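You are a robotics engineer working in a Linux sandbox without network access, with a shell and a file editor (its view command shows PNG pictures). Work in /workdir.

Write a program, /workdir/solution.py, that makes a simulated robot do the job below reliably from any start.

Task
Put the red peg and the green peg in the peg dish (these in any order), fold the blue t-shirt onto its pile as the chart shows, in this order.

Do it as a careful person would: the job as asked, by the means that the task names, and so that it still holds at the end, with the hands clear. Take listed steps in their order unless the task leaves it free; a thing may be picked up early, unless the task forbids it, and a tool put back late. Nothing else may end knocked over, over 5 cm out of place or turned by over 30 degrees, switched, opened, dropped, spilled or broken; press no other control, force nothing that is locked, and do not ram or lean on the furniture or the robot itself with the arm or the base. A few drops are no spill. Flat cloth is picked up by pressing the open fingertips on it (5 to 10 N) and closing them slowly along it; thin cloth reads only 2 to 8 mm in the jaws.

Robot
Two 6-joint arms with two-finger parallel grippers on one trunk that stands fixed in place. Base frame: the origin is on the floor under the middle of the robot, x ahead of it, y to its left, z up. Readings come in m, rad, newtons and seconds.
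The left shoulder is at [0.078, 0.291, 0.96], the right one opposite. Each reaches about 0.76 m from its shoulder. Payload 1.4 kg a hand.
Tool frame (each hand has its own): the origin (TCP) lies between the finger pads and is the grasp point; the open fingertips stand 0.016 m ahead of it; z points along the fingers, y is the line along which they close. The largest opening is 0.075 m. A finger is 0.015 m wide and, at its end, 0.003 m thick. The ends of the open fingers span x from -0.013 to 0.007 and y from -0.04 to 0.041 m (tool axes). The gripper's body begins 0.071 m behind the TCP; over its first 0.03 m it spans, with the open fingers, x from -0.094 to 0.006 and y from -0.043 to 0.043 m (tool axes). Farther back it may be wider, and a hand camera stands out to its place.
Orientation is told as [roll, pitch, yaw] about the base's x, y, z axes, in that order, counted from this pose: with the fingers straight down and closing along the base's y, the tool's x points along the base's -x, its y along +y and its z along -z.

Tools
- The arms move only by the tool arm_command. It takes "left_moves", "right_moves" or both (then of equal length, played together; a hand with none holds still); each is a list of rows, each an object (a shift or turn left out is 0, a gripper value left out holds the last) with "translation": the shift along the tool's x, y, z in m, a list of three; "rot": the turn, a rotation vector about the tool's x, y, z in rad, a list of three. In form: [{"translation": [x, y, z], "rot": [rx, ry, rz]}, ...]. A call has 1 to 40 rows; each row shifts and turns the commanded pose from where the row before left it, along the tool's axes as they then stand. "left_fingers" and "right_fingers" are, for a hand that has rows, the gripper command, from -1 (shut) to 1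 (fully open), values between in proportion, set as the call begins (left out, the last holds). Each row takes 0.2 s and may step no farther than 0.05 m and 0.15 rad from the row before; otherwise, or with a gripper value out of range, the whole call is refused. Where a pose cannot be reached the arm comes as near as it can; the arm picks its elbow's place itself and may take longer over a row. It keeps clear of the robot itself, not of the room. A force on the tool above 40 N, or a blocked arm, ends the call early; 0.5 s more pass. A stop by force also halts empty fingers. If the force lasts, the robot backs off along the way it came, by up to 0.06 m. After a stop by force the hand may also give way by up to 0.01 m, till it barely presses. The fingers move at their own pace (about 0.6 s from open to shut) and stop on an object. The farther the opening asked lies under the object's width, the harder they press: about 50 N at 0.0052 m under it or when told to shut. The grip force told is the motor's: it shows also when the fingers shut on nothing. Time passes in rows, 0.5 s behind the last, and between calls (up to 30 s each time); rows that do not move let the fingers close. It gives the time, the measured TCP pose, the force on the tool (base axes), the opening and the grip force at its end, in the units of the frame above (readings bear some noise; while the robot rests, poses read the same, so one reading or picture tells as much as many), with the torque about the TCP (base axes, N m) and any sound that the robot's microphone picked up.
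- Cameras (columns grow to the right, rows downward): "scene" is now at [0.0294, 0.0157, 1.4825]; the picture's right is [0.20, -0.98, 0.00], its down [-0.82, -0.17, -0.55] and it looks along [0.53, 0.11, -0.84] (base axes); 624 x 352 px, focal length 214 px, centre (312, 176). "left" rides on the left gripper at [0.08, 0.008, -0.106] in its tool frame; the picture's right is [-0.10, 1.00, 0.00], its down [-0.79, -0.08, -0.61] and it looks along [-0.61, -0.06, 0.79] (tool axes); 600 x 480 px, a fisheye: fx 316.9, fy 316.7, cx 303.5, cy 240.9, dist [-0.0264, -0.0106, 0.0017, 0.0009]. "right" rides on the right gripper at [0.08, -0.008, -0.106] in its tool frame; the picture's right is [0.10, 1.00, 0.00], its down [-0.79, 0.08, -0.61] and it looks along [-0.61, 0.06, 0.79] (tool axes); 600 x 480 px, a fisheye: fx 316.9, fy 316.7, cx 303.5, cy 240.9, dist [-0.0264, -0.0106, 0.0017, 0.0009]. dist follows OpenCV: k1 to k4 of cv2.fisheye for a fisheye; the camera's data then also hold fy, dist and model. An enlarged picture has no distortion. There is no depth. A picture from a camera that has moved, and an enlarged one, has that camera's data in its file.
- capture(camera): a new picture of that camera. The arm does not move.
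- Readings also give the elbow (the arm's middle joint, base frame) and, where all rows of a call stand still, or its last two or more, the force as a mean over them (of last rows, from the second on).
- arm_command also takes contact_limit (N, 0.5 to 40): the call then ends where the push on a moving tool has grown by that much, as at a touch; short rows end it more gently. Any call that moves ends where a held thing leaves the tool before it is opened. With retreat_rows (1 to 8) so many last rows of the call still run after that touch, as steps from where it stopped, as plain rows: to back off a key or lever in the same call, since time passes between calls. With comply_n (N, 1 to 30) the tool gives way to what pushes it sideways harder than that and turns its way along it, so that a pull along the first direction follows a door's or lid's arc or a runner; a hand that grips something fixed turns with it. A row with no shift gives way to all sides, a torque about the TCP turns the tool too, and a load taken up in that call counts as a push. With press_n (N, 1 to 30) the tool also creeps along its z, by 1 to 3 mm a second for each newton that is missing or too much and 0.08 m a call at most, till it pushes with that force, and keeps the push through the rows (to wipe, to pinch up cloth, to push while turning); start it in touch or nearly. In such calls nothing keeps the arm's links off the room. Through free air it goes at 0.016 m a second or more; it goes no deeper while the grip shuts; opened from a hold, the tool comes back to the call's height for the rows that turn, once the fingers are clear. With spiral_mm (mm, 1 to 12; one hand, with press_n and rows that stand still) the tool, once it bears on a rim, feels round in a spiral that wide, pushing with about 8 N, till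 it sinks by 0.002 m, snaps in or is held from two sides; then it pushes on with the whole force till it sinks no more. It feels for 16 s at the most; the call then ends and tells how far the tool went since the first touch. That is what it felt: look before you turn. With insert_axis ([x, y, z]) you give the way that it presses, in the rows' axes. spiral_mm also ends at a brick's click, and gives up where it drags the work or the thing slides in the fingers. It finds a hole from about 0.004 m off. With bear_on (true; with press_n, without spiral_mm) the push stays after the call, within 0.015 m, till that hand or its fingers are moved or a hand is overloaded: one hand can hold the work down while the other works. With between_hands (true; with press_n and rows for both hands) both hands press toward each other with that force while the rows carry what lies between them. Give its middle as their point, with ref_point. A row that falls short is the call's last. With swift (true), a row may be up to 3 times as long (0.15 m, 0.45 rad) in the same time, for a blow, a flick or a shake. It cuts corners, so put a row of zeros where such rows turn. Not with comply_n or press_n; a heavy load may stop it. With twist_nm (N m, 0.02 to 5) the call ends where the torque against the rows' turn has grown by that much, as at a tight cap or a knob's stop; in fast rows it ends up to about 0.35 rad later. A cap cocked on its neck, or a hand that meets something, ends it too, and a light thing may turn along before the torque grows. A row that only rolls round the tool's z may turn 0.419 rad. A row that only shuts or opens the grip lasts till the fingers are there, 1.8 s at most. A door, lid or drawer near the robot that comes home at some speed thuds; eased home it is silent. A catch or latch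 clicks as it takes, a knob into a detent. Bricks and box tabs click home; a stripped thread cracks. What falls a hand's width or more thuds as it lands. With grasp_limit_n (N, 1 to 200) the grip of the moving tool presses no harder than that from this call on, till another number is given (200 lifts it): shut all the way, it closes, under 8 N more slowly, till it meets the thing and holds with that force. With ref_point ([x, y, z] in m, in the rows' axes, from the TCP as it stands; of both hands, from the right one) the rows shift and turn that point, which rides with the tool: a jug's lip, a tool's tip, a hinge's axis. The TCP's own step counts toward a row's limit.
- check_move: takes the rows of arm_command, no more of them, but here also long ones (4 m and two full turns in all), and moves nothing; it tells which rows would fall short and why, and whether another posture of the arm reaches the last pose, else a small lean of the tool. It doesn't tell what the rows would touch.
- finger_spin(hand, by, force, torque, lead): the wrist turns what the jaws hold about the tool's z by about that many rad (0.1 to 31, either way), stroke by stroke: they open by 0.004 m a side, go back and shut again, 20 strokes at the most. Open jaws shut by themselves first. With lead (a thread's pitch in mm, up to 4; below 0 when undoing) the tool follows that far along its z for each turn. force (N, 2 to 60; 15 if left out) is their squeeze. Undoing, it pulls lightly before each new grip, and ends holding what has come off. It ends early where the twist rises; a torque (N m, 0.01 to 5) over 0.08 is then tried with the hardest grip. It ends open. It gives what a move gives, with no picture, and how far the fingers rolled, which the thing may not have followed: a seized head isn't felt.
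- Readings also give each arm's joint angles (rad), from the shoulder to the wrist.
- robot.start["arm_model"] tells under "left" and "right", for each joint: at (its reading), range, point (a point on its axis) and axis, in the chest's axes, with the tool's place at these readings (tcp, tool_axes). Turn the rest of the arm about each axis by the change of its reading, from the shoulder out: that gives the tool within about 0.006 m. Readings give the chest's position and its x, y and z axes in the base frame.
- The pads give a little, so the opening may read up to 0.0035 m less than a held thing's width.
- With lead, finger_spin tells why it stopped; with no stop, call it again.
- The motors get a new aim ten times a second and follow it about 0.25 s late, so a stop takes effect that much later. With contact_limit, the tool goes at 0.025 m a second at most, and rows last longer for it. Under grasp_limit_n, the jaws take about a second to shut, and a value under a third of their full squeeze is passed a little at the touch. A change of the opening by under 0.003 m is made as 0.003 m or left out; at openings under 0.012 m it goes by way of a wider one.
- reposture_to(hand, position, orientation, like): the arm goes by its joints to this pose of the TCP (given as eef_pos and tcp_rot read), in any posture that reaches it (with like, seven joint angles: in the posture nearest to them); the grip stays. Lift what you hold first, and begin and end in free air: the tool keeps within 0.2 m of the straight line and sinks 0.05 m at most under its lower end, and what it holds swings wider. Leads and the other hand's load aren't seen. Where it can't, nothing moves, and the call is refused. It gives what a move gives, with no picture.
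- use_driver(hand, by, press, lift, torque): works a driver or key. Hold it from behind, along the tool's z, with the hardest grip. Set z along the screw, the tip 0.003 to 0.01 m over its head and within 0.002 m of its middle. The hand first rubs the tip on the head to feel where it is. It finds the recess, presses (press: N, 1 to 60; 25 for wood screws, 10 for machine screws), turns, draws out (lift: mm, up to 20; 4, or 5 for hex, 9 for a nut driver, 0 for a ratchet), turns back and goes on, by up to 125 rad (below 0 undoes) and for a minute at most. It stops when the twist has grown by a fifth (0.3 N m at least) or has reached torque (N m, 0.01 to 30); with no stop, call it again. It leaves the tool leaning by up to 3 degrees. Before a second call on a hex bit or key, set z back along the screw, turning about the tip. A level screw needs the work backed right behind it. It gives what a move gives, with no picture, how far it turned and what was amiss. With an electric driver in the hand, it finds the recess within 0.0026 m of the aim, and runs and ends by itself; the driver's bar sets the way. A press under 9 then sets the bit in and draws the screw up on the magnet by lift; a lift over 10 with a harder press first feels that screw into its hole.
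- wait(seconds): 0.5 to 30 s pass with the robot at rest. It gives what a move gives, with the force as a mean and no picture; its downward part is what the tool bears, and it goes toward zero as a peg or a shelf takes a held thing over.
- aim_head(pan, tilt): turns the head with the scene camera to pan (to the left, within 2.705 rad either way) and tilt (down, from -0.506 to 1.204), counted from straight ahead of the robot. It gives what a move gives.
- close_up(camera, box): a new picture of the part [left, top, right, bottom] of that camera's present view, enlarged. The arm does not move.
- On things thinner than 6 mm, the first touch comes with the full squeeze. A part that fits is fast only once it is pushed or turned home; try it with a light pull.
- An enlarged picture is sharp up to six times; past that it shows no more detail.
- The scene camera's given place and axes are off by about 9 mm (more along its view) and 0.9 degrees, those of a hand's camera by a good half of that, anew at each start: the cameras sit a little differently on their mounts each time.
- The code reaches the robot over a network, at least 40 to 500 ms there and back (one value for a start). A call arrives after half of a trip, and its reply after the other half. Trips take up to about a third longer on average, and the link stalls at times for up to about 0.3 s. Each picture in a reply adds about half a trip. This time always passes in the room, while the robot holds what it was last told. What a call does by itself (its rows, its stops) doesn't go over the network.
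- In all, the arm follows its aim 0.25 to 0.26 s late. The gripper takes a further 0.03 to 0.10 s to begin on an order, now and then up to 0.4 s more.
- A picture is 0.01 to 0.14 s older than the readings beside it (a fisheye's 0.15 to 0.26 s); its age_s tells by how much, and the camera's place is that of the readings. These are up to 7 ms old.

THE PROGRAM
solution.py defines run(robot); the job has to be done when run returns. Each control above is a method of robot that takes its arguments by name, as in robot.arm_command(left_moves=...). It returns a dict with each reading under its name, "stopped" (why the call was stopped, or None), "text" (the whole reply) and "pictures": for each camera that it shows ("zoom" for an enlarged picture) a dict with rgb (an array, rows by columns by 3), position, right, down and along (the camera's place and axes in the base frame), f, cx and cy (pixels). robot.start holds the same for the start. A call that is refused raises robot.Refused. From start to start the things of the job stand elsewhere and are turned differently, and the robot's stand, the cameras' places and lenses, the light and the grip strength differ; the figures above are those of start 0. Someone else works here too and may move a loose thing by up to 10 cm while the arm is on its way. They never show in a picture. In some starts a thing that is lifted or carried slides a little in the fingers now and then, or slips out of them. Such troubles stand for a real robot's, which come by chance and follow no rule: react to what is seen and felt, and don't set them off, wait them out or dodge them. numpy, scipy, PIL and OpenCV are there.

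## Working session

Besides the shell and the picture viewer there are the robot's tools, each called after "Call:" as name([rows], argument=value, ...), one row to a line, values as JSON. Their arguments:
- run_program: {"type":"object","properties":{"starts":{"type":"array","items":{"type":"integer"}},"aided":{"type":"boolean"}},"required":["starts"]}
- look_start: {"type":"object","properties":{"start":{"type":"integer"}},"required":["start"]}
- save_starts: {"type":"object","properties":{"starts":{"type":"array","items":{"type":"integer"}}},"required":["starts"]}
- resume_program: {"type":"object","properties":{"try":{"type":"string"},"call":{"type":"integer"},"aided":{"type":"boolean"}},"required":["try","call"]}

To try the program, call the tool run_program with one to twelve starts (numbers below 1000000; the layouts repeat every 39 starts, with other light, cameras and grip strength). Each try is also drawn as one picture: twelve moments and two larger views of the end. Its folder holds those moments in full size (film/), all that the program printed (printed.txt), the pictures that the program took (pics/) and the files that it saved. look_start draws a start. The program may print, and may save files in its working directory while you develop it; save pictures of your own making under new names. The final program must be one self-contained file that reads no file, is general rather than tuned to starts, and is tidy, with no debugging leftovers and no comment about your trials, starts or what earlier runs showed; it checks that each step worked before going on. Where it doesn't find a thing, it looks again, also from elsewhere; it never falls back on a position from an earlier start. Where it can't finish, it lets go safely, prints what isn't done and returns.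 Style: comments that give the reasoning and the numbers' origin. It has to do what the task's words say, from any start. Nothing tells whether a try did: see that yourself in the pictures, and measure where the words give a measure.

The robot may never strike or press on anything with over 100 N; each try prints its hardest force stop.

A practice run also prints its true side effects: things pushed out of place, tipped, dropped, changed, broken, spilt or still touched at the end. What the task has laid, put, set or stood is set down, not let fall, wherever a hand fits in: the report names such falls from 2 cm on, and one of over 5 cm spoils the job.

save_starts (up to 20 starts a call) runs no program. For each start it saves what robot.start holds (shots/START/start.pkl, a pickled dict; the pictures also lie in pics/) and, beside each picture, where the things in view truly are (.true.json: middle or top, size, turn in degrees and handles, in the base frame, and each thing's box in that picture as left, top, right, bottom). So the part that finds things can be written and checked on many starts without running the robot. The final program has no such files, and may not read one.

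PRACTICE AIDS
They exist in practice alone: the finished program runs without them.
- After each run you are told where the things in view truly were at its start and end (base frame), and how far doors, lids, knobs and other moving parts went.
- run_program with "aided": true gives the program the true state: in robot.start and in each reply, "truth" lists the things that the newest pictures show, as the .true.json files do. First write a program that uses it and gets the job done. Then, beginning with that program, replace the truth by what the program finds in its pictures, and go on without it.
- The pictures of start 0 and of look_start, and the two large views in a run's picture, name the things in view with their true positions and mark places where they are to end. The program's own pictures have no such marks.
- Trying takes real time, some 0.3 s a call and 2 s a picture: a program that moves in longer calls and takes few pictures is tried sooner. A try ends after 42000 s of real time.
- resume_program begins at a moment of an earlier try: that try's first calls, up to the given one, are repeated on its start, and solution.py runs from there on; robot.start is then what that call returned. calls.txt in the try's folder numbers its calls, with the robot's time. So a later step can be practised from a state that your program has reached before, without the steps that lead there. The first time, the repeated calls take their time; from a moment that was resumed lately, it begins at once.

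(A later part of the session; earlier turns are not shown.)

```bash
cd /workdir && cat p/d_see.py p/f_push.py tools/dev.py; cat tools/story.py
```

```text
# ---------------------------------------------------------------- seeing
class View:
    """One picture: its geometry, and the colour classes of its pixels."""

    def __init__(self, picture):
        self.rgb = np.asarray(picture['rgb'])
        self.position = np.array(picture['position'], float)
        self.axes = np.array([picture[k] for k in ('right', 'down', 'along')], float)
        self.focal = np.array([picture['f'], picture.get('fy', picture['f'])])
        self.centre = np.array([picture['cx'], picture['cy']])
        self.fisheye = picture['dist'] if picture.get('model') == 'fisheye' else None
        # Logarithms of colour ratios do not change with shade; the 6 calms dark pixels.
        red, green, blue = np.moveaxis(
            np.log(cv2.GaussianBlur(self.rgb.astype(np.float32), (0, 0), 0.7) + 6), -1, 0)
        r, b = red - green, blue - green
        self.warmth, self.light = r - b, np.maximum(np.maximum(red, green), blue)
        self.vivid = np.abs(r)
        # Wood reads r = 0 to 0.2 and b = -0.1 to -0.4; each limit is about half way to a thing.
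        lit = self.light > np.log(30)
        self.red = lit & (r + 0.5 * b > 0.25) & (r > 0.35)
        self.green = lit & (r < -0.12) & (b < -0.2) & (r + b < -0.5)
        self.yellow = lit & (b < -0.9) & (np.abs(r - 0.1) < 0.3)
        self.blue = lit & (b - r > 0.42) & (b > 0.08)
        # The printed sun is paler than the dish, but has blue all round it.
        within_blue = ndimage.binary_fill_holes(ndimage.binary_dilation(self.blue, iterations=2))
        self.sun = within_blue & (b < -0.55) & (np.abs(r - 0.1) < 0.3)

    def _radius(self, angle):
        if self.fisheye is None:
            return np.tan(np.minimum(angle, 1.5))
        return angle * np.polyval(np.r_[self.fisheye[::-1], 1], angle ** 2)

    def pixels(self, points):
        local = (points - self.position) @ self.axes.T
        off_axis = length(local[..., :2]) + 1e-9
        scale = self._radius(np.arctan2(off_axis, local[..., 2])) / off_axis
        return self.centre + self.focal * local[..., :2] * scale[..., None]

    def rays(self, pixels):
        offset = (np.asarray(pixels, float) - self.centre) / self.focal
        table = np.linspace(0, 1.4, 400)
        angle = np.interp(length(offset), self._radius(table), table)
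        return at_height(unit(offset) * np.sin(angle)[..., None], np.cos(angle)) @ self.axes

    def cast(self, pixels, z):
        """Where the pixels' rays meet the level z."""
        rays = self.rays(pixels)
        return (self.position + rays * (z - self.position[2]) / np.minimum(rays[..., 2:], -0.02))[..., :2]

    def on_level(self, z, *images, points=MAP_POINTS):
        """Pixel images laid out as maps, as if all they show lay at the level z."""
        where = np.clip(self.pixels(at_height(points, z)), -9, 9999).astype(np.float32)
        maps = [cv2.remap(image.astype(np.float32), where, None, cv2.INTER_LINEAR) for image in images]
        return [m > 0.5 if image.dtype == bool else m for m, image in zip(maps, images)]


def disc(radius):
    return cv2.getStructuringElement(cv2.MORPH_ELLIPSE, (2 * round(radius / CELL) + 1,) * 2)


def grown(mask, by):
    """A map region grown by some metres, or shrunk if they are below zero."""
    return (cv2.dilate if by > 0 else cv2.erode)(mask.astype(np.uint8), disc(abs(by))) > 0


def area(mask):
    return np.count_nonzero(mask) * CELL ** 2


def parts(mask, least):
    """The connected parts of a map region that cover at least some square metres, largest first."""
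    _, labels, facts, _ = cv2.connectedComponentsWithStats(mask.astype(np.uint8))
    sizes = facts[1:, cv2.CC_STAT_AREA] * CELL ** 2
    return [labels == k + 1 for k in np.argsort(-sizes) if sizes[k] >= least]


def outline(mask):
    """The outer border of a region's largest part, anticlockwise, in metres."""
    borders = cv2.findContours(mask.astype(np.uint8), cv2.RETR_EXTERNAL, cv2.CHAIN_APPROX_NONE)[0]
    return MAP_ORIGIN + CELL * max(borders, key=cv2.contourArea)[:, 0, ::-1]


def polygon(corners):
    cells = np.round(16 * (np.asarray(corners) - MAP_ORIGIN) / CELL).astype(np.int32)
    return cv2.fillPoly(np.zeros(MAP_SHAPE, np.uint8), [cells[:, ::-1]], 1, shift=4) > 0


def hull(mask):
    return polygon(cv2.convexHull(MAP_POINTS[mask].astype(np.float32))[:, 0])


def rectangle(mask):
    """Middle, size (short, long) and direction of the long side of the least box round a region."""
    middle, size, degrees = cv2.minAreaRect(MAP_POINTS[mask].astype(np.float32))
    return np.array(middle), np.sort(size), np.radians(degrees + 90 * (size[0] < size[1]))


def box_of(mask, up):
    """Middle, direction, width and length of a boxy region that lies within 0.35 rad of a direction.

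    The outermost 2 % at each side do not count, so that a small tip does not move the box.
    """
    ups = heading(bearing(up) + np.linspace(-0.35, 0.35, 71))
    axes = np.stack([across(ups), ups], 1)
    low, high = np.percentile(axes @ MAP_POINTS[mask].T, [2, 98], axis=-1)
    best = np.argmin(ndimage.uniform_filter1d(np.prod(high - low, -1), 7))
    return (low + high)[best] / 2 @ axes[best], ups[best], *(high - low)[best] / 0.96


def straight_side(mask, outward):
    """A point on the longest straight piece of a region's border that faces about outward,
    that piece's own normal, and its length."""
    border = outline(mask)
    normals = -across(unit(np.roll(border, -5, 0) - np.roll(border, 5, 0)))
    border = border[(normals @ outward > 0.85) & ((border - MAP_POINTS[mask].mean(0)) @ outward > 0)]
    if len(border) < 10:
        return MAP_POINTS[mask].mean(0), outward, 0.0
    reach = heading(bearing(outward) + np.linspace(-0.3, 0.3, 41)) @ border.T
    on_line = (np.abs(reach[:, ::3, None] - reach[:, None]) < 0.004).reshape(-1, len(border))
    points = border[on_line[np.argmax(on_line.sum(1))]]
    normal = np.linalg.eigh(np.cov(points.T))[1][:, 0]
    normal *= np.sign(normal @ outward)
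    return points.mean(0) + CELL / 2 * normal, normal, len(points) * CELL


def along_border(corners, step):
    """Points at even steps on the lines through some corners."""
    way = np.r_[0, np.cumsum(length(np.diff(corners, axis=0)))]
    return np.stack([np.interp(np.arange(0, way[-1], step), way, a) for a in np.transpose(corners)], -1)


def fit_shape(mask, shape, middle, angle, span, swing):
    """Shift and turn points, from a guessed pose, till they lie on a region's border.

    Returns their root mean square distance from it, and the pose. No point counts for more
    than 0.02 m, so that a part may be hidden or touch something else.
    """
    field = np.minimum(np.abs(distance_to(mask)), 0.02) ** 2
    for span, step, swing, turns in ((span, 0.012, swing, 21), (0.014, 0.002, swing / 8, 11)):
        steps = np.arange(-span, span + 1e-6, step)
        middles = middle + np.stack(np.meshgrid(steps, steps), -1).reshape(-1, 2)
        angles = angle + np.linspace(-swing, swing, turns)
        misfit = np.array([sample(field, middles[:, None] + shape @ [way, across(way)]).mean(1)
                           for way in heading(angles)])
        i, j = np.unravel_index(np.argmin(misfit), misfit.shape)
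        middle, angle = middles[j], angles[i]
    return np.sqrt(misfit.min()), middle, angle


def cloth_map(view, z=TABLE):
    """Map of the blue cloth, with its print: all that is less warm than wood between blue."""
    blue, warmth, light = view.on_level(z, view.blue, view.warmth, view.light)
    blue = grown(grown(blue, -0.002), 0.002)
    closed = grown(grown(blue, 0.016), -0.016)
    ring = grown(closed, 0.03) & ~closed & (light > np.log(90))
    if not ring.any():
        return blue
    pale = (warmth < np.median(warmth[ring]) - 0.2) & (light > np.log(90))
    return ndimage.binary_fill_holes(blue | closed & pale)


def find_front(view, things):
    """Map of how far each cell lies behind the table's front edge.

    The edge is the longest straight step from dim to bright that has all things behind it.
    If none shows, the table reaches under the trunk.
    """
    light = cv2.GaussianBlur(view.on_level(TABLE, view.light)[0], (0, 0), 2)
    seen = ~grown((light < np.log(85)) | things, 0.014) & (length(MAP_POINTS - [0.3, 0]) < 0.65)
    slope = np.stack(np.gradient(light), -1)
    seen &= length(slope) > 0.008
    points, slope, held = MAP_POINTS[seen], unit(slope[seen]), MAP_POINTS[things][::20]
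    best = (0.3 * 0.004 / CELL ** 2, heading(0.0), 0.1)      # an edge shows for 0.3 m at least
    for inward in heading(np.radians(np.arange(-70, 70, 0.5))):
        along = slope @ inward
        votes, steps = np.histogram(points @ inward, 200, (-0.2, 0.6),
                                    weights=np.sign(along) * (np.abs(along) > 0.95))
        votes = np.convolve(votes, [0.25, 0.5, 0.25], 'same') * (steps[1:] < np.min(held @ inward) + 0.02)
        if votes.max() > best[0]:
            best = (votes.max(), inward, steps[np.argmax(votes) + 1])
    return MAP_POINTS @ best[1] - best[2]


def find_chart(view, things, depth):
    """Map of the chart, which stands on the table and is less warm in colour than the wood."""
    warmth, light = (cv2.medianBlur(m, 5) for m in view.on_level(TABLE, view.warmth, view.light))
    ring = grown(things, 0.05) & ~grown(things, 0.025) & (depth > 0.02) & (light > np.log(90))
    pale = ((warmth < np.median(warmth[ring]) - 0.12) & (light > np.median(light[ring]) - 0.3)
            & (np.abs(depth - 0.47) < 0.27) & ~grown(things, 0.01) & (length(MAP_POINTS) < 1.0))
    writing = np.abs(cv2.Laplacian(light, cv2.CV_32F))
    found = parts(grown(grown(pale, 0.008), -0.028), 0.004)
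    if not found:
        return np.zeros(MAP_SHAPE, bool)
    return hull(grown(max(found, key=lambda part: writing[part].sum()), 0.022))


def find_cloths(view):
    """Maps of the broad blue things within reach, from left to right."""
    blue = cloth_map(view) & (length(MAP_POINTS - [0.1, 0]) < 0.85)
    cores = parts(grown(blue, -0.024), 0.0005)
    found = [grown(core, 0.04) & blue for core in cores if length(MAP_POINTS[core].mean(0)) < 0.85]
    return sorted(found, key=lambda part: -MAP_POINTS[part][:, 1].mean())


def find_prints(view, z):
    """The suns of face-up shirts: where each is, and the direction from the waves under it to it."""
    yellow, blue, light = view.on_level(z, view.sun, view.blue, view.light)
    white = ~blue & ~yellow & (light > np.log(110)) & grown(cloth_map(view, z), -0.006)
    prints = []
    for part in parts(grown(yellow, -0.004), 0.0002):
        sun = MAP_POINTS[part].mean(0)
        waves = MAP_POINTS[white & (np.abs(length(MAP_POINTS - sun) - 0.07) < 0.022)]
        if len(waves) > 30:
            prints.append((sun, bearing(sun - waves.mean(0))))
    return prints


def dish_map(view, z):
    """Map of the yellow dish as if it lay at the level z; empty if it does not show."""
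    yellow = grown(grown(view.on_level(z, view.yellow)[0], 0.006), -0.006)
    found = parts(yellow & (length(MAP_POINTS) < 1.0), 0.006)
    return hull(found[0]) if found else np.zeros(MAP_SHAPE, bool)


def find_dish(view):
    """Map of the yellow dish at the height of its rim, or None."""
    dish = dish_map(view, TABLE + 0.025)
    return dish if dish.any() else None


# ---------------------------------------------------------------- sliding the pile and the dish
# Both may stand where the shirt has to be spread, and the pile where only one hand reaches it.
# They are slid as far as need be, and back again in the end.
PILE_SIZE, DISH_SIZE = np.array([0.212, 0.176]), np.array([0.13, 0.12])
PUSH_GAP = 0.035        # the fingers come down this far from a side, which covers the head camera's error
CORNERS = np.array([[1, 1], [-1, 1], [-1, -1], [1, -1], [1, 1]]) / 2
# All pushes that are considered: the way, the side, the slant off its normal (with more, the
# fingers slide along the side), and the turn on the way.
WAYS, SIDES, SLANTS, TURNS = (a.ravel() for a in np.meshgrid(
    np.geomspace(0.008, 0.22, 13), np.arange(4) * np.pi / 2, np.linspace(-0.25, 0.25, 5),
    np.linspace(-3, 3, 5), indexing='ij'))
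TURNS = TURNS * WAYS


def placed(points, middle, angle):
    """Points (ahead, to the left) of a thing, for one or many poses of it."""
    ahead = heading(np.asarray(angle))[..., None, :]
    return middle[..., None, :] + points[:, :1] * ahead + points[:, 1:] * across(ahead)


class Box:
    """The pile or the dish: where it stands, where it was found, and how it is slid."""

    def __init__(self, body, name, colour_map, size, top, middle, angle):
        self.body, self.name, self.colour_map, self.size, self.top = body, name, colour_map, size, top
        self.middle, self.angle = middle, angle
        self.border = along_border(CORNERS * size, 0.012)
        self.shortfall = {}                 # by how much pushes fell short, for each hand and side
        self.beside = np.zeros(MAP_SHAPE, bool)     # map of what has its colour but is no part of it
        self.locate()
        self.home = (self.middle, self.angle)

    def locate(self):
        """Look for the box round where it should be.

        The head sees the near sides low and the far sides high, so the outline is taken at
        two thirds of the height. A shirt on top makes that up to 0.01 m wider all round.
        """
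        view = self.body.scene(self.middle + 0.27 * heading(np.arange(8) * np.pi / 4))
        seen = self.colour_map(view, (TABLE + 2 * self.top) / 3) & ~self.beside
        fits = [fit_shape(grown(seen, -rim), self.border, self.middle, self.angle, 0.12, 0.5) for rim in (0, 0.01)]
        misfit, self.middle, self.angle = min(fits, key=lambda fit: fit[0])
        note(self.name, self.middle, np.degrees(self.angle), 'misfit', misfit)  #dev
        if misfit > 0.016:
            raise Trouble(f'the {self.name} is not in sight')
        corners = placed(CORNERS * self.size, self.middle, self.angle)
        self.map = polygon(corners)
        self.cover = hull(self.map | polygon(view.cast(view.pixels(at_height(corners, self.top)), TABLE)))
        self.body.room.put(self.name, self.map, self.top)

    def from_home(self, middle, angle):
        return length(middle - self.home[0]) + self.size[0] / 2 * np.abs(wrap(angle - self.home[1]))

    def best_pose(self, cost):
        """Of the poses within 0.35 m and 0.4 rad of the present one, that of the least cost."""
        x, y, turn = (a.ravel() for a in np.meshgrid(*[np.linspace(-0.35, 0.35, 71)] * 2, np.linspace(-0.4, 0.4, 9)))
        middles, angles = self.middle + np.stack([x, y], -1), self.angle + turn
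        best = np.argmin(cost(middles, angles))
        return middles[best], angles[best]

    def _drag_path(self, middle, angle):
        """The best hand, and its joints on the way, for drawing the box to a pose."""
        room, shares = self.body.room, np.linspace(0, 1, 7)
        turns, best = shares * (angle - self.angle), (np.inf, None)
        tracks = placed(np.array([[0, 0], [-0.03, 0], [-0.06, 0], [0.04, 0]]),
                        self.middle + np.outer(shares, middle - self.middle), self.angle + turns)
        for hand, k in itertools.product(BOTH, range(tracks.shape[1])):
            track = at_height(tracks[:, k] + self.body.offset(hand), self.top)
            costs, poses = grips(room, hand, track[0], self.angle + np.pi / 2, np.pi / 2, 0.5)
            axes = forward(hand, poses)[1]
            path = inverse(hand, track[:, None], np.array([turned(axes, turn) for turn in turns]))
            costs += (0.15 * k + 10 * beyond(np.maximum(JOINT_MIN - path, path - JOINT_MAX)).max((0, 2))
                      + 100 * beyond(MARGIN - room.clearance(forward(hand, path)[2])).max((0, 2)))
            if costs.size and costs.min() < best[0]:
                best = (costs.min(), (hand, path[:, np.argmin(costs)]))
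        if best[1] is None:
            raise Trouble(f'the {self.name} is out of reach')
        note('drag hand', best[1][0], 'cost', best[0])  #dev
        return best[1]

    def drag(self, cost):
        """Lay the open fingers on the box and draw it to the pose of the least cost.

        At 6 N the fingers hold better on a folded shirt than that does on the table.
        """
        body = self.body
        for _ in range(3):
            middle, angle = self.best_pose(cost)
            note('drag goal', middle, np.degrees(angle), 'cost', cost(self.middle, self.angle), '->', cost(middle, angle))  #dev
            if cost(self.middle, self.angle) < cost(middle, angle) + 0.018:
                return
            with body.room.touching(self.name):
                hand, path = self._drag_path(middle, angle)
                tips = forward(hand, path)[0]
                body.transit({hand: shifted(hand, path[0], 0.05 * UP)}, opening=FULL_OPENING)
                body.press({hand: tips[0]}, 6.0)
                # The soft arm trails a dragging command by some 0.025 m, so that reaches farther.
                error, lead = body.tip(hand) - tips[0], at_height(0.025 * unit((tips[-1] - tips[0])[:2]), 0.0)
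                rows = np.tile(body.joints(), (len(path), 1, 1))
                rows[1:, hand] = [pressing(hand, shifted(hand, q, error + lead), 6.0) for q in path[1:]]
                body.play(rows, [hand], 0.1)
                note('drag short', tips[-1] + error - body.tip(hand))  #dev
                self.middle, self.angle = middle + (body.tip(hand) - error - tips[-1])[:2], angle
                body.lead({hand: [body.tip(hand) + 0.05 * UP]})
                body.park()
            self.locate()

    def _contacts(self):
        """Where each push meets its side, and whether that is possible.

        Friction under a sliding box acts at its corners, so a force whose line passes the middle
        at d bends its way by d / (half diagonal)^2 for each metre. Two fingertips carry the
        force anywhere between them.
        """
        inward, across_side = heading(self.angle + SIDES), np.abs(np.sin(SIDES)) > 0.5
        deep, wide = self.size[1 * across_side] / 2, self.size[1 * ~across_side] / 2
        wanted = -((deep ** 2 + wide ** 2) * TURNS / WAYS + deep * np.sin(SLANTS)) / np.cos(SLANTS)
        aside = np.clip(wanted, 0.055 - wide, wide - 0.055)
        return aside[:, None] * across(inward) - deep[:, None] * inward, np.abs(wanted - aside) < 0.03

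    def _pose(self, k, contact):
        """The best hand, joints and opening with which push k begins, or None.

        The flat side of the fingers faces the box, or their slanting side if they lean well
        back. Where they lean sideways for reach they are brought together, so that the upper
        fingertip stays below the top of the lowest shirt.
        """
        inward = heading(self.angle + SIDES[k])
        lead, lean = (a.ravel() for a in np.meshgrid([-0.05, -0.2, 0.55], np.linspace(-0.7, 0.7, 15)))
        axes = tool_axes(bearing(inward) + np.pi * (lead < 0), lead)
        axes = Rotation.from_rotvec(np.outer(lean, at_height(inward, 0.0))).as_matrix() @ axes
        opening = np.minimum(FULL_OPENING, 0.01 / (np.abs(np.sin(lean)) + 1e-6))
        heights = TABLE + 0.009 + opening / 2 * np.abs(np.sin(lean))
        tips = np.stack([self.middle + contact - PUSH_GAP * inward, self._track(k, contact)[-1]])
        q = inverse(BOTH[:, None, None], at_height(tips, 0.0)[:, None] + np.outer(heights, UP),
                    np.stack([axes, turned(axes, TURNS[k])]))
        spare = np.minimum(q - JOINT_MIN, JOINT_MAX - q).min((1, 3))
        cost = 2 * lean ** 2 + (lead + 0.2) ** 2 + 2 * np.maximum(0.2 - spare, 0)
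        for hand, way in sorted(zip(*np.nonzero(spare > 0.02)), key=cost.__getitem__)[:6]:
            if self.body.room.clearance(forward(hand, q[hand, :, way])[2]).min() > MARGIN / 2:
                return hand, q[hand, 0, way], opening[way]
        return None

    def _track(self, k, contact):
        shares = np.linspace(0, 1, 5)
        ahead = heading(self.angle + SIDES[k] + SLANTS[k] + shares * TURNS[k] / 2)
        return (self.middle + shares[:, None] * WAYS[k] * ahead
                + length(contact) * heading(bearing(contact) + shares * TURNS[k]))

    def _plan(self, cost, room_left):
        """The first of the two pushes that lower the cost most, or None if none is worth making."""
        contacts, possible = self._contacts()
        _, short, spots = np.unique(np.round(contacts / 0.03), True, True, axis=0)
        possible &= np.array([self._pose(k, contacts[k]) is not None for k in short])[spots.ravel()]
        pushes = np.flatnonzero(possible)
        effort = 0.008 + WAYS[pushes] * (0.02 + 0.2 * SLANTS[pushes] ** 2) + 0.01 * np.abs(TURNS[pushes])

        def after(middle, angle):
            return (middle + WAYS[pushes, None] * heading(angle + (SIDES + SLANTS + TURNS / 2)[pushes]),
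                    angle + TURNS[pushes])

        middles, angles = after(self.middle, self.angle)
        once = cost(middles, angles)
        twice = np.min(cost(*after(middles[:, None], angles[:, None])) + effort, -1, initial=np.inf)
        total = effort + np.minimum(once, 0.92 * twice + 0.08 * once) + 3 * np.maximum(-room_left(middles), 0)
        for best in np.argsort(total)[:200]:
            if total[best] > cost(self.middle, self.angle) - 0.006:
                break
            if pose := self._pose(pushes[best], contacts[pushes[best]]):
                return pushes[best], contacts[pushes[best]], *pose
        return None

    def push(self, cost, free):
        """Push the box by its sides to where the cost of its middle and angle is least.

        free maps the distance to other things and to the table's edge.
        """
        body, spare = self.body, min(sample(free, self.middle), self.size[1] / 2 + 0.01)
        for _ in range(8):
            with body.room.touching(self.name):
                plan = self._plan(cost, lambda middles: sample(free, middles) - spare)
            if not plan:
                return
            k, contact, hand, q, opening = plan
            inward, key, track = heading(self.angle + SIDES[k]), (hand, SIDES[k]), self._track(k, contact)
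            goal = track[-1] - length(contact) * heading(bearing(contact) + TURNS[k])
            note('push', self.name, 'side', round(SIDES[k] / np.pi * 2), 'slant', SLANTS[k], 'way', WAYS[k], 'turn', np.degrees(TURNS[k]), 'expect', goal, 'hand', hand, 'opening', opening, 'short', self.shortfall.get(key))  #dev
            above = (self.top - TABLE + 0.03) * UP
            body.transit({hand: shifted(hand, q, above)}, opening=opening)
            tip, axes, _ = forward(hand, q)
            track = tip + at_height(track - track[0] + (PUSH_GAP + self.shortfall.get(key, 0.0)) * inward, 0.0)
            back = track[-1] - at_height(0.025 * inward, 0.0)
            turns = np.array([turned(axes, share * TURNS[k]) for share in (0, 0, 0, 0.25, 0.5, 0.75, 1, 1, 1)])
            with body.room.touching(self.name):
                body.lead({hand: [tip + 0.025 * UP, tip, *track, back, back + above]}, turns={hand: turns},
                          speed=[0.12, 0.04, 0.06] + [0.1] * 5 + [0.2])
            body.room.put(self.name, self.map | (length(MAP_POINTS - goal) < self.size[0] / 2), self.top)
            body.park()
            self.middle, self.angle = goal, self.angle + TURNS[k]
            self.locate()
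            self.shortfall[key] = np.clip(self.shortfall.get(key, 0.0) + (goal - self.middle) @ inward, -0.025, 0.03)


def find_pile(body, table):
    """The pile is the print with an outline of the right size round it; its angle is that of the collar."""
    view = body.scene(MAP_POINTS[grown(table.shirt | table.pile, 0.03)][::50])
    cloth, border = cloth_map(view, PILE_TOP - 0.014), along_border(CORNERS * PILE_SIZE, 0.012)
    fits = [fit_shape(cloth, border, sun, angle, 0.024, 0.4) for sun, angle in find_prints(view, PILE_TOP)]
    if not fits:
        raise Trouble('the pile is not in sight')
    return Box(body, 'pile', cloth_map, PILE_SIZE, PILE_TOP, *min(fits, key=lambda fit: fit[0])[1:])


# ---- development only
import time as _time, builtins as _b, pickle as _pk, traceback as _tb
np.set_printoptions(precision=3, suppress=True, linewidth=220)
_log = open('log.txt', 'w')
_T0 = _time.time(); CAP = 55; import os as _os, re as _re; START = int(_re.findall(r'\d+', _os.getcwd())[-1])
def note(*a): _b.print('   #', *[round(float(x), 4) if isinstance(x, (float, np.floating)) else x for x in a], file=_log, flush=True)
def dump(name, img): cv2.imwrite(name + '.png', img)
class Spy:
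    def __init__(s, r): s.r = r; s.start = r.start; s.Refused = r.Refused; s.n = 0; s.body = None; s.truth = r.start.get('truth'); s.cpu = _time.process_time()
    def __getattr__(s, name):
        def call(**kw):
            if _time.time() - _T0 > CAP * 60: raise TimeoutError('dev cap')
            t = _time.time(); cpu = _time.process_time() - s.cpu; r = getattr(s.r, name)(**kw); s.n += 1; s.truth = r.get('truth', s.truth)
            hs = [h for h in HANDS if h + '_moves' in kw and h + '_eef_pos' in r]
            msg = f"{s.n:3d} t={r.get('t')} cpu {cpu:.1f} real {_time.time() - t:.0f} {name} " + ' '.join(f'{k}={len(v) if "moves" in k else round(v, 2) if isinstance(v, float) else v}' for k, v in kw.items())
            for h in hs: msg += f"\n      {h[0]} p={np.array(r[h + '_eef_pos'])} F={r[h + '_contact_force']} w={r[h + '_gripper_width']}"
            for l in r['text'].split('\n'):
                if l and not l.startswith(('t:', 'chest', 'head', 'left_', 'right_', 'left joints allow', 'right joints allow', 'stops so far')) and name not in ('capture', 'close_up'): msg += '\n      !! ' + l[:600]
            _b.print(msg, file=_log, flush=True); s.cpu = _time.process_time(); return r
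        return call
def true(body, name='blue t-shirt'):
    return next((t for t in body.robot.truth or [] if t['name'] == name and 'centre' in t), None)
_send0 = Body._send
def _send1(s, path, hands, opening, **o):
    ok = _send0(s, path, hands, opening, **o)
    note('lag mm', *[((s.pose(h)[0] - forward(h, s.aim[h])[0]) * 1000).round(0) for h in hands], 'mrad', *[((s.aim[h] - s.joints()[h]) * 1000).round(0) for h in hands]); return ok
Body._send = _send1
_run = run
def run(robot):
    try: main(Spy(robot))
    except Exception: note(_tb.format_exc())
def look(body, tag):
    p = np.array([body.tip(h) for h in BOTH if np.abs(body.aim[h] - PARK[h]).max() > 0.2]); m = p.mean(0)
    c = body.wide.pixels(m - UP * max(m[2] - TABLE - 0.04, 0) / 2 + [0.04, 0, 0]); r = np.array([110, 62]) * (1.4 if m[2] > 1.05 else 1.0)
    body.robot.close_up(camera='scene', box=np.clip([c - r, c + r], 0, [624, 352]).astype(int).ravel().tolist()); tell(body, tag)
def tell(body, tag):
    t = true(body); note('TRUE', tag, t and {k: t.get(k) for k in ('own_corners', 'neck', 'lies_open', 'top_z', 'size', 'centre', 'yaw')}, 'tips', body.tip(0), body.tip(1))
PEEK = False
def peek(body, hands):
    if PEEK:
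        for h in hands: body.robot.capture(camera=HANDS[h])
def resumed(robot):
    robot.start = dict(robot.start); robot.start['pictures'] = {h: robot.capture(camera=h)['pictures'][h] for h in HANDS}
    return Body(robot)
def slabs(body): note('TRUE', [(t['name'][:6], t['centre'], t.get('yaw', t.get('turn_deg'))) for t in body.robot.truth or [] if t['name'] in ('folded blue t-shirt', 'peg dish') and 'centre' in t])
# story.py out cols scale filter dirs... : zooms labelled with the note that follows
import sys,re,glob,cv2,numpy as np
out,cols,scale,flt=sys.argv[1],int(sys.argv[2]),float(sys.argv[3]),sys.argv[4]; tiles=[]
for d in sys.argv[5:]:
    L=open(d+'/log.txt').read().split('\n'); files=sorted(glob.glob(d+'/pics/*zoom.png')); k=-1; items=[]
    for i,l in enumerate(L):
        if re.match(r' *\d+ t=.* close_up',l):
            k+=1; nx=[]
            for m in L[i+1:]:
                if re.match(r' *\d+ t=',m): break
                nx.append(m.strip('# '))
            tag=next((m.split()[1] for m in nx if m.startswith('TRUE')),'box'); more=' '.join(m for m in nx if not m.startswith(('TRUE','lead','transit','pair','lag')))
            if tag=='hung': tag='hung' if 'ROUND' in more else 'hung2'; more=L[i-1].strip('# ')[4:].replace('median','m').replace('spread','s'); more=re.sub(r'low quarter \S+','',more)
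            if tag=='seen': tag='lie' if 'lie:' in more else 'strip' if 'box' in more else 'pick'
            more=more.replace('lie: misfit','').replace('ROUND neighbour','')
            if k<len(files): items.append((files[k],tag,more))
    for f,tag,more in items:
        if not re.fullmatch(flt,tag): continue
        im=cv2.imread(f); im=cv2.resize(im,(int(624*scale),int(352*scale)),interpolation=cv2.INTER_AREA)
        t=f"{d.split('start')[-1]}:{f[-12:-9]} {tag} {more[:30]}"
        for c,w in (((0,0,0),3),((0,255,255),1)): cv2.putText(im,t,(2,12),0,0.38,c,w)
        tiles.append(im)
while len(tiles)%cols: tiles.append(0*tiles[0])
cv2.imwrite(out,np.vstack([np.hstack(tiles[k:k+cols]) for k in range(0,len(tiles),cols)])); print(len(tiles))
```

```bash
cd /workdir && python tools/story.py view/a.png 4 0.54 'lie' runs/029_start63 runs/029_start69 runs/029_start52 runs/029_start48 && python tools/story.py view/b.png 4 0.54 'lie' runs/029_start42 runs/029_start46 runs/029_start55 runs/029_start66; for s in 63 69 52 48 42 46 55 66; do echo == $s; grep -E "ROUND|lie:|SLIP|# box|stage" runs/029_start$s/log.txt | cut -c1-170; done
```

```text
24
28
== 63
   # stage [0.38 0.  ] -0.0 cost 0.0333
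   # lie: misfit 0.013 area 0.0359 flat False hem 0 turn -5.8442 straight 0.092 folds [0.043 0.022] neat False
   # ROUND diagonal newer 1
   # lie: misfit 0.0057 area 0.0692 flat False hem 1 turn -12.8629 straight 0.384 folds [-0.044  0.044] neat False
   # ROUND diagonal newer 1
   # ROUND neighbour bare 0.525 tip [ 0.482 -0.024]
   # ROUND side newer 0
   # lie: misfit 0.0118 area 0.0911 flat False hem 0 turn -33.4321 straight 0.052 folds [0.202 0.049] neat False
   # ROUND diagonal newer 1
   # ROUND neighbour bare 0.45 tip [ 0.486 -0.062]
   # ROUND side newer 0
   # lie: misfit 0.0121 area 0.0864 flat False hem 0 turn -35.9245 straight 0.068 folds [0.194 0.049] neat False
   # ROUND diagonal newer 1
   # ROUND neighbour bare 0.75 tip [ 0.49  -0.034]
   # ROUND diagonal newer 0
   # ROUND neighbour bare 0.0 tip [0.496 0.072]
   # ROUND end newer 1
   # ROUND side newer 0
   # lie: misfit 0.009 area 0.0994 flat False hem 0 turn 19.5665 straight 0.222 folds [0.047 0.179] neat False
   # ROUND diagonal newer 0
   # ROUND neighbour bare 0.25 tip [ 0.508 -0.008]
    fold_shirt(body, stage)
    spread_out(body, stage)
    open_up(body, stage, lie.cloth, next(directions))
    newer = take_neighbour(body, stage, newer)
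== 69
   # stage [ 0.39  -0.015] -0.0 cost 0.0445
   # lie: misfit 0.0134 area 0.0345 flat False hem 1 turn 13.8656 straight 0.096 folds [0.027 0.056] neat False
   # ROUND side newer 0
   # lie: misfit 0.0114 area 0.1024 flat False hem 1 turn -11.0294 straight 0.308 folds [0.118 0.207] neat False
   # ROUND diagonal newer 0
   # ROUND neighbour bare 0.0 tip [ 0.518 -0.002]
   # ROUND sleeves newer 1
   # ROUND end newer 1
   # ROUND side newer 0
   # lie: misfit 0.01 area 0.0801 flat False hem 1 turn -3.9821 straight 0.248 folds [0.057 0.071] neat False
   # ROUND diagonal newer 1
   # ROUND neighbour bare 0.925 tip [ 0.502 -0.028]
   # ROUND side newer 0
   # lie: misfit 0.0125 area 0.086 flat False hem 0 turn -34.4348 straight 0.066 folds [0.14 0.14] neat False
   # ROUND diagonal newer 1
   # ROUND neighbour bare 0.125 tip [ 0.48  -0.092]
   # ROUND end newer 0
   # ROUND end newer 1
    fold_shirt(body, stage)
    spread_out(body, stage)
    open_up(body, stage, lie.cloth, next(directions))
    newer = take_far_end(body, stage, newer, spread)
== 52
   # stage [0.38 0.  ] -0.0 cost 0.0243
   # lie: misfit 0.0159 area 0.0349 flat False hem 1 turn -28.0749 straight 0.082 folds [ 0.017 -0.011] neat False
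   # ROUND diagonal newer 1
   # lie: misfit 0.0129 area 0.0644 flat False hem 1 turn -8.709 straight 0.3 folds [-0.015  0.023] neat False
   # ROUND diagonal newer 1
   # ROUND neighbour bare 0.925 tip [ 0.51  -0.008]
   # ROUND side newer 0
   # lie: misfit 0.0125 area 0.0936 flat False hem 0 turn -26.7858 straight 0.068 folds [0.187 0.046] neat False
   # ROUND side newer 1
   # lie: misfit 0.0112 area 0.105 flat False hem 1 turn 9.0241 straight 0.39 folds [0.18  0.116] neat False
   # ROUND diagonal newer 0
   # ROUND neighbour bare 0.0 tip [ 0.462 -0.13 ]
   # ROUND side newer 1
   # lie: misfit 0.01 area 0.086 flat False hem 1 turn 23.4626 straight 0.128 folds [ 0.135 -0.014] neat False
   # ROUND diagonal newer 0
   # ROUND neighbour bare 0.0 tip [0.454 0.116]
   # ROUND end newer 1
    fold_shirt(body, stage)
    spread_out(body, stage)
    open_up(body, stage, lie.cloth, next(directions))
    newer = take_far_end(body, stage, newer, spread)
    cloth = stage.shirt()
== 48
   # stage [0.38 0.  ] -0.0 cost 0.0243
   # lie: misfit 0.0133 area 0.0343 flat False hem 1 turn 17.2174 straight 0.092 folds [0.027 0.052] neat False
   # ROUND diagonal newer 1
   # ROUND neighbour bare 0.0 tip [ 0.472 -0.052]
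   # ROUND end newer 0
   # ROUND side newer 1
   # lie: misfit 0.0096 area 0.1249 flat False hem 0 turn 9.6257 straight 0.302 folds [0.081 0.143] neat False
   # ROUND diagonal newer 0
   # ROUND neighbour bare 0.9 tip [0.492 0.026]
   # ROUND side newer 1
   # lie: misfit 0.0072 area 0.1213 flat True hem 0 turn -2.7788 straight 0.288 folds [0.096 0.101] neat True
   # SLIP the cloth is not in the fingers
   # lie: misfit 0.0075 area 0.12 flat True hem 0 turn 2.0054 straight 0.302 folds [0.083 0.121] neat False
   # SLIP the cloth is not in the fingers
   # lie: misfit 0.0073 area 0.1195 flat True hem 0 turn 1.3178 straight 0.3 folds [0.08  0.116] neat False
   # SLIP the cloth is not in the fingers
   # lie: misfit 0.0069 area 0.1194 flat True hem 0 turn -1.7762 straight 0.29 folds [0.09  0.099] neat True
   # SLIP the cloth is not in the fingers
   # lie: misfit 0.0073 area 0.1199 flat True hem 0 turn 0.3151 straight 0.288 folds [0.086 0.111] neat False
   # ROUND diagonal newer 1
   # ROUND neighbour bare 0.0 tip [0.434 0.13 ]
   # ROUND diagonal newer 0
   # ROUND neighbour bare 0.0 tip [0.49  0.074]
   # ROUND end newer 1
    fold_shirt(body, stage)
    spread_out(body, stage)
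    open_up(body, stage, lie.cloth, next(directions))
    newer = take_far_end(body, stage, newer, spread)
== 42
   # stage [0.37 0.06] -0.0 cost 0.065
   # lie: misfit 0.0133 area 0.0357 flat False hem 1 turn 21.0562 straight 0.096 folds [0.03  0.042] neat False
   # ROUND diagonal newer 1
   # ROUND neighbour bare 0.0 tip [ 0.454 -0.022]
   # ROUND end newer 0
   # ROUND end newer 1
   # ROUND diagonal newer 0
   # lie: misfit 0.0107 area 0.046 flat False hem 0 turn -7.6776 straight 0.166 folds [ 0.035 -0.075] neat False
   # ROUND diagonal newer 0
   # ROUND neighbour bare 0.125 tip [0.416 0.146]
   # ROUND side newer 1
   # lie: misfit 0.0119 area 0.0604 flat False hem 0 turn -33.604 straight 0.044 folds [0.089 0.245] neat False
   # ROUND diagonal newer 1
   # lie: misfit 0.0103 area 0.0409 flat False hem 0 turn 3.1799 straight 0.26 folds [-0.05  -0.013] neat False
   # ROUND diagonal newer 0
   # ROUND neighbour bare 0.0 tip [ 0.498 -0.052]
    fold_shirt(body, stage)
    spread_out(body, stage)
    open_up(body, stage, lie.cloth, next(directions))
    spread = draw_taut(body, stage.at(0.16), -stage.out, 0.48)
== 46
   # stage [0.44 0.  ] -0.0 cost 0.1289
   # lie: misfit 0.0134 area 0.0367 flat False hem 1 turn 14.5531 straight 0.094 folds [0.036 0.056] neat False
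   # ROUND diagonal newer 1
   # ROUND neighbour bare 0.0 tip [ 0.508 -0.028]
   # ROUND end newer 0
   # ROUND side newer 1
   # lie: misfit 0.0094 area 0.1144 flat False hem 0 turn 14.5818 straight 0.338 folds [0.1   0.191] neat False
   # ROUND diagonal newer 0
   # ROUND neighbour bare 0.025 tip [ 0.506 -0.02 ]
   # ROUND end newer 1
   # ROUND side newer 0
   # lie: misfit 0.0064 area 0.111 flat True hem 1 turn 0.4584 straight 0.334 folds [0.11  0.104] neat True
   # lie: misfit 0.006 area 0.1039 flat True hem 1 turn -8.2506 straight 0.388 folds [0.067 0.099] neat True
   # lie: misfit 0.0059 area 0.1039 flat True hem 1 turn -8.2506 straight 0.388 folds [0.066 0.099] neat True
   # box [0.41  0.001] 96.0734 size 0.1815 0.4246 fill 0.9953 widths [0.17  0.178 0.184 0.182 0.19 ]
   # box [0.41  0.115] 98.3652 size 0.2092 0.2227 fill 0.9822 widths [0.209 0.206 0.207 0.215 0.186]
   # SLIP the hem is not folded up neatly
   # box [0.41  0.115] 98.3652 size 0.2093 0.2228 fill 0.9822 widths [0.209 0.206 0.207 0.215 0.185]
   # SLIP the hem is not folded up neatly
   # lie: misfit 0.0151 area 0.0469 flat False hem 0 turn -16.0428 straight 0.066 folds [0.121 0.014] neat False
   # ROUND diagonal newer 1
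   # ROUND neighbour bare 1.0 tip [ 0.436 -0.132]
   # ROUND end newer 0
   # ROUND diagonal newer 1
   # ROUND neighbour bare 0.0 tip [ 0.514 -0.052]
   # ROUND side newer 0
   # lie: misfit 0.0127 area 0.0686 flat False hem 0 turn 13.5505 straight 0.26 folds [0.097 0.197] neat False
   # ROUND diagonal newer 1
   # lie: misfit 0.0125 area 0.0668 flat False hem 0 turn 28.4474 straight 0.062 folds [-0.076  0.096] neat False
   # ROUND diagonal newer 1
   # lie: misfit 0.0087 area 0.0622 flat False hem 0 turn 28.9344 straight 0.096 folds [-0.043  0.087] neat False
   # ROUND diagonal newer 0
   # ROUND neighbour bare 0.0 tip [ 0.544 -0.06 ]
   # ROUND sleeves newer 1
   # ROUND end newer 1
   # ROUND side newer 0
   # lie: misfit 0.0118 area 0.1006 flat False hem 1 turn 3.4664 straight 0.274 folds [0.116 0.11 ] neat False
   # ROUND diagonal newer 0
   # ROUND neighbour bare 0.775 tip [0.416 0.148]
   # ROUND end newer 1
    fold_shirt(body, stage)
    spread_out(body, stage)
    open_up(body, stage, lie.cloth, next(directions))
    newer = take_far_end(body, stage, newer, spread)
== 55
   # stage [0.38 0.  ] -0.0 cost 0.0243
   # lie: misfit 0.0134 area 0.0356 flat False hem 1 turn 11.3732 straight 0.102 folds [0.033 0.035] neat False
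   # ROUND diagonal newer 0
   # ROUND neighbour bare 0.0 tip [0.498 0.022]
   # ROUND end newer 1
   # ROUND side newer 0
   # lie: misfit 0.0083 area 0.1048 flat False hem 1 turn -8.5657 straight 0.326 folds [0.081 0.124] neat False
   # ROUND diagonal newer 1
   # ROUND neighbour bare 0.375 tip [ 0.5   -0.028]
   # ROUND diagonal newer 0
   # ROUND neighbour bare 0.0 tip [0.496 0.072]
   # ROUND end newer 1
   # ROUND side newer 0
   # lie: misfit 0.0138 area 0.0833 flat False hem 0 turn -16.4725 straight 0.172 folds [0.195 0.083] neat False
   # ROUND diagonal newer 1
   # ROUND neighbour bare 0.0 tip [0.52  0.044]
   # ROUND side newer 0
   # lie: misfit 0.015 area 0.1089 flat False hem 0 turn -24.3507 straight 0.146 folds [0.255 0.116] neat False
   # ROUND diagonal newer 1
    fold_shirt(body, stage)
    spread_out(body, stage)
    open_up(body, stage, lie.cloth, next(directions))
    lay_doubled(body, stage, newer, spread)
== 66
   # stage [0.38 0.  ] -0.0 cost 0.0243
   # lie: misfit 0.0133 area 0.0333 flat False hem 1 turn 4.0107 straight 0.096 folds [0.024 0.045] neat False
   # ROUND diagonal newer 0
   # ROUND neighbour bare 0.825 tip [0.486 0.022]
   # ROUND side newer 1
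   # lie: misfit 0.0061 area 0.1008 flat True hem 0 turn -0.1432 straight 0.3 folds [0.088 0.083] neat True
   # lie: misfit 0.0033 area 0.0961 flat True hem 0 turn 10.0841 straight 0.342 folds [0.07  0.073] neat True
   # lie: misfit 0.0033 area 0.0961 flat True hem 0 turn 10.2559 straight 0.344 folds [0.071 0.076] neat True
   # box [0.353 0.036] -92.9221 size 0.203 0.4144 fill 0.981 widths [0.205 0.209 0.201 0.195 0.185]
   # box [ 0.355 -0.063] -81.4629 size 0.2188 0.2144 fill 0.9597 widths [0.222 0.219 0.218 0.213 0.187]
   # SLIP the hem is not folded up neatly
   # box [ 0.355 -0.063] -81.4629 size 0.2189 0.2144 fill 0.9596 widths [0.222 0.219 0.218 0.213 0.187]
   # SLIP the hem is not folded up neatly
   # lie: misfit 0.0138 area 0.0461 flat False hem 0 turn -1.5183 straight 0.2 folds [0.082 0.027] neat False
   # ROUND diagonal newer 1
   # ROUND neighbour bare 0.725 tip [0.406 0.074]
   # ROUND diagonal newer 0
   # ROUND neighbour bare 0.0 tip [0.438 0.004]
   # ROUND diagonal newer 1
   # ROUND neighbour bare 0.95 tip [ 0.47  -0.044]
   # ROUND side newer 0
   # lie: misfit 0.0088 area 0.0915 flat False hem 1 turn -3.6383 straight 0.286 folds [0.063 0.098] neat False
   # ROUND diagonal newer 1
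   # ROUND neighbour bare 1.0 tip [0.476 0.008]
   # ROUND side newer 0
   # lie: misfit 0.0083 area 0.0933 flat False hem 1 turn -6.3312 straight 0.21 folds [0.064 0.116] neat False
   # ROUND diagonal newer 1
   # ROUND neighbour bare 0.95 tip [0.452 0.006]
   # ROUND diagonal newer 0
   # ROUND neighbour bare 0.0 tip [0.45 0.12]
    fold_shirt(body, stage)
    spread_out(body, stage)
    open_up(body, stage, lie.cloth, next(directions))
    deepest, median, _ = hanging(body, stage)
```

View /workdir/view/a.png

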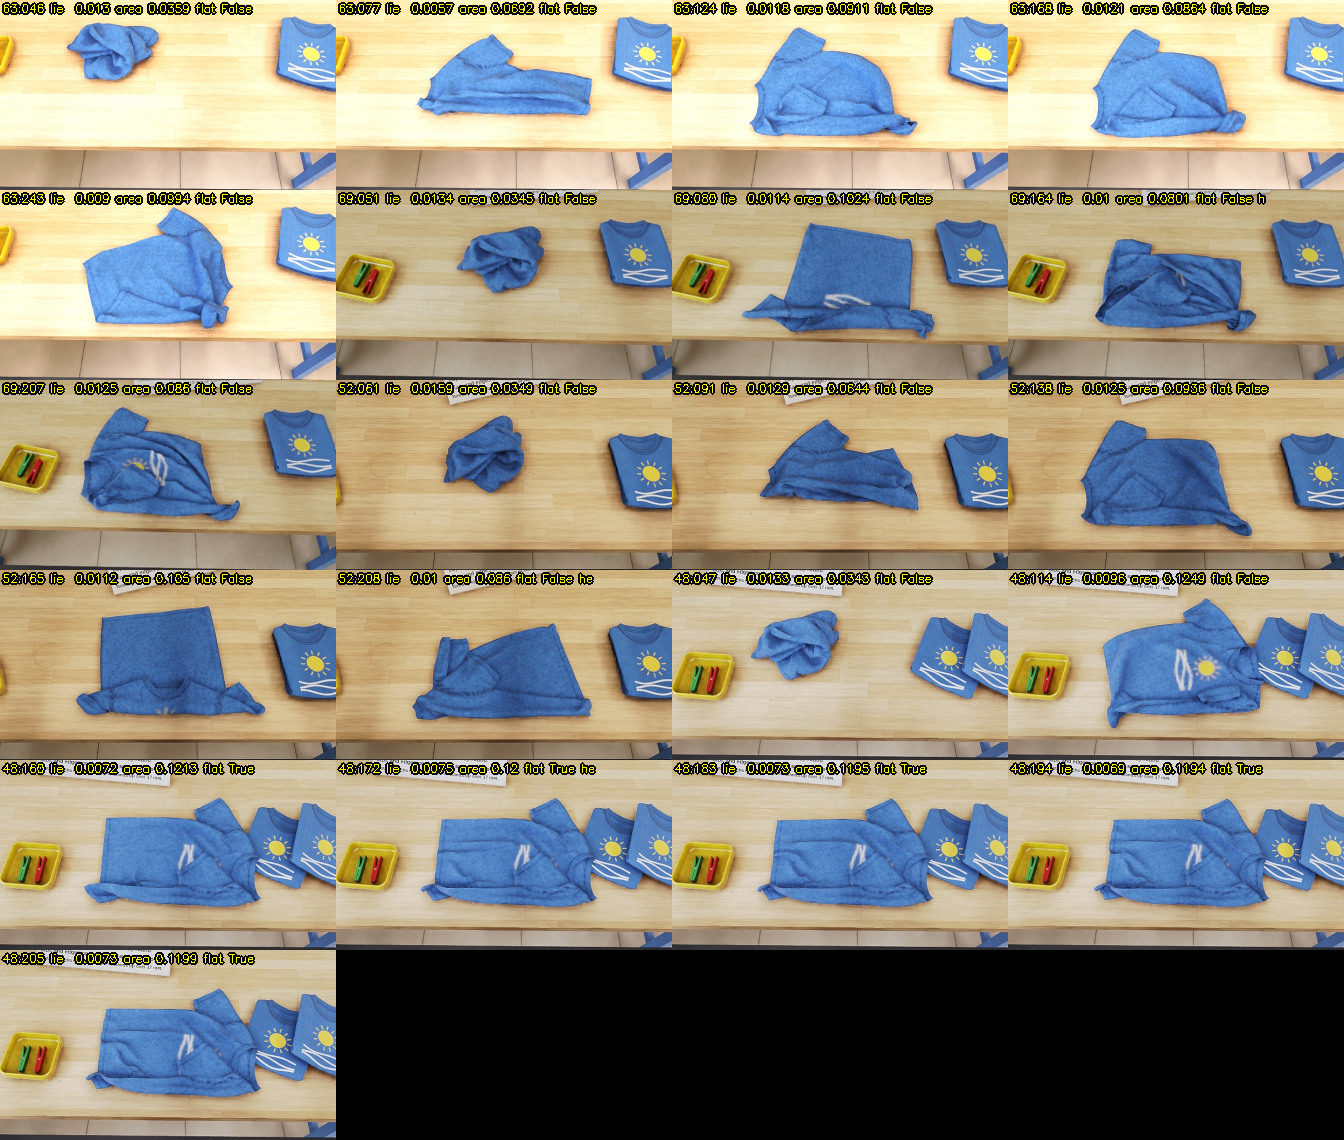

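View /workdir/view/b.png

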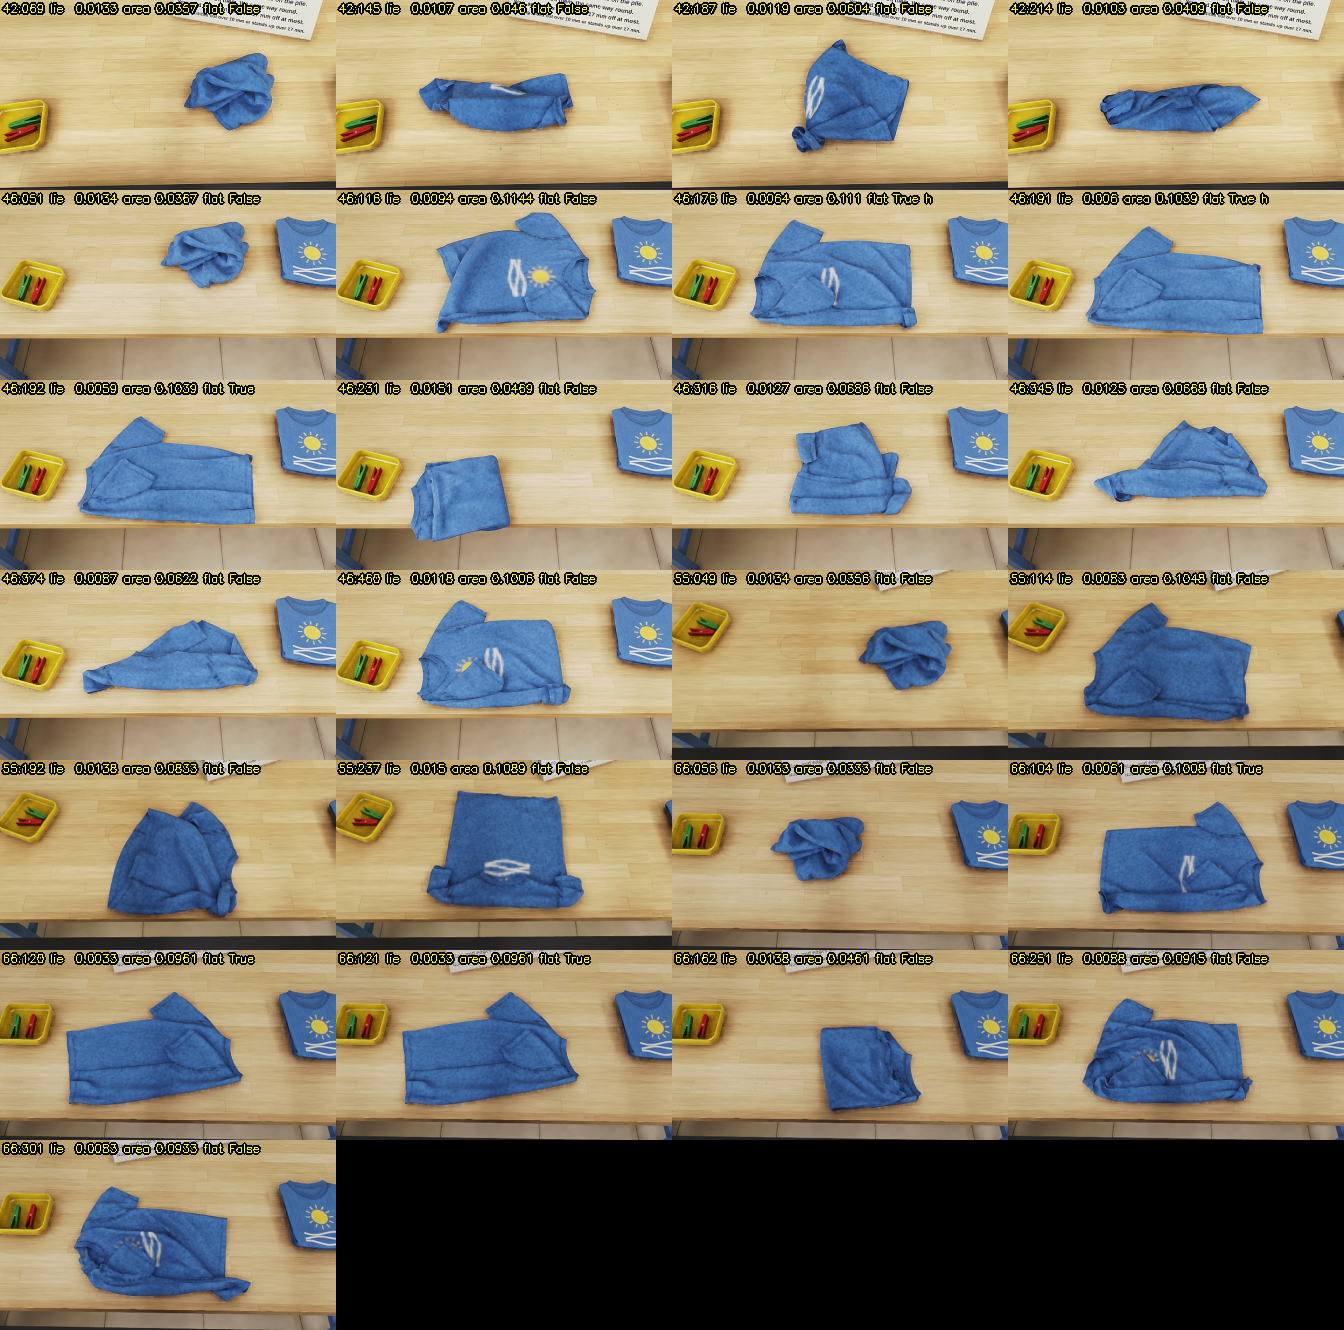

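```bash
cd /workdir && python tools/story.py view/a.png 4 0.54 'pick|hung|hung2|laid' runs/029_start63 && python tools/story.py view/b.png 4 0.54 'hung2|laid' runs/029_start52 runs/029_start66 runs/029_start55
```

```text
32
24
```

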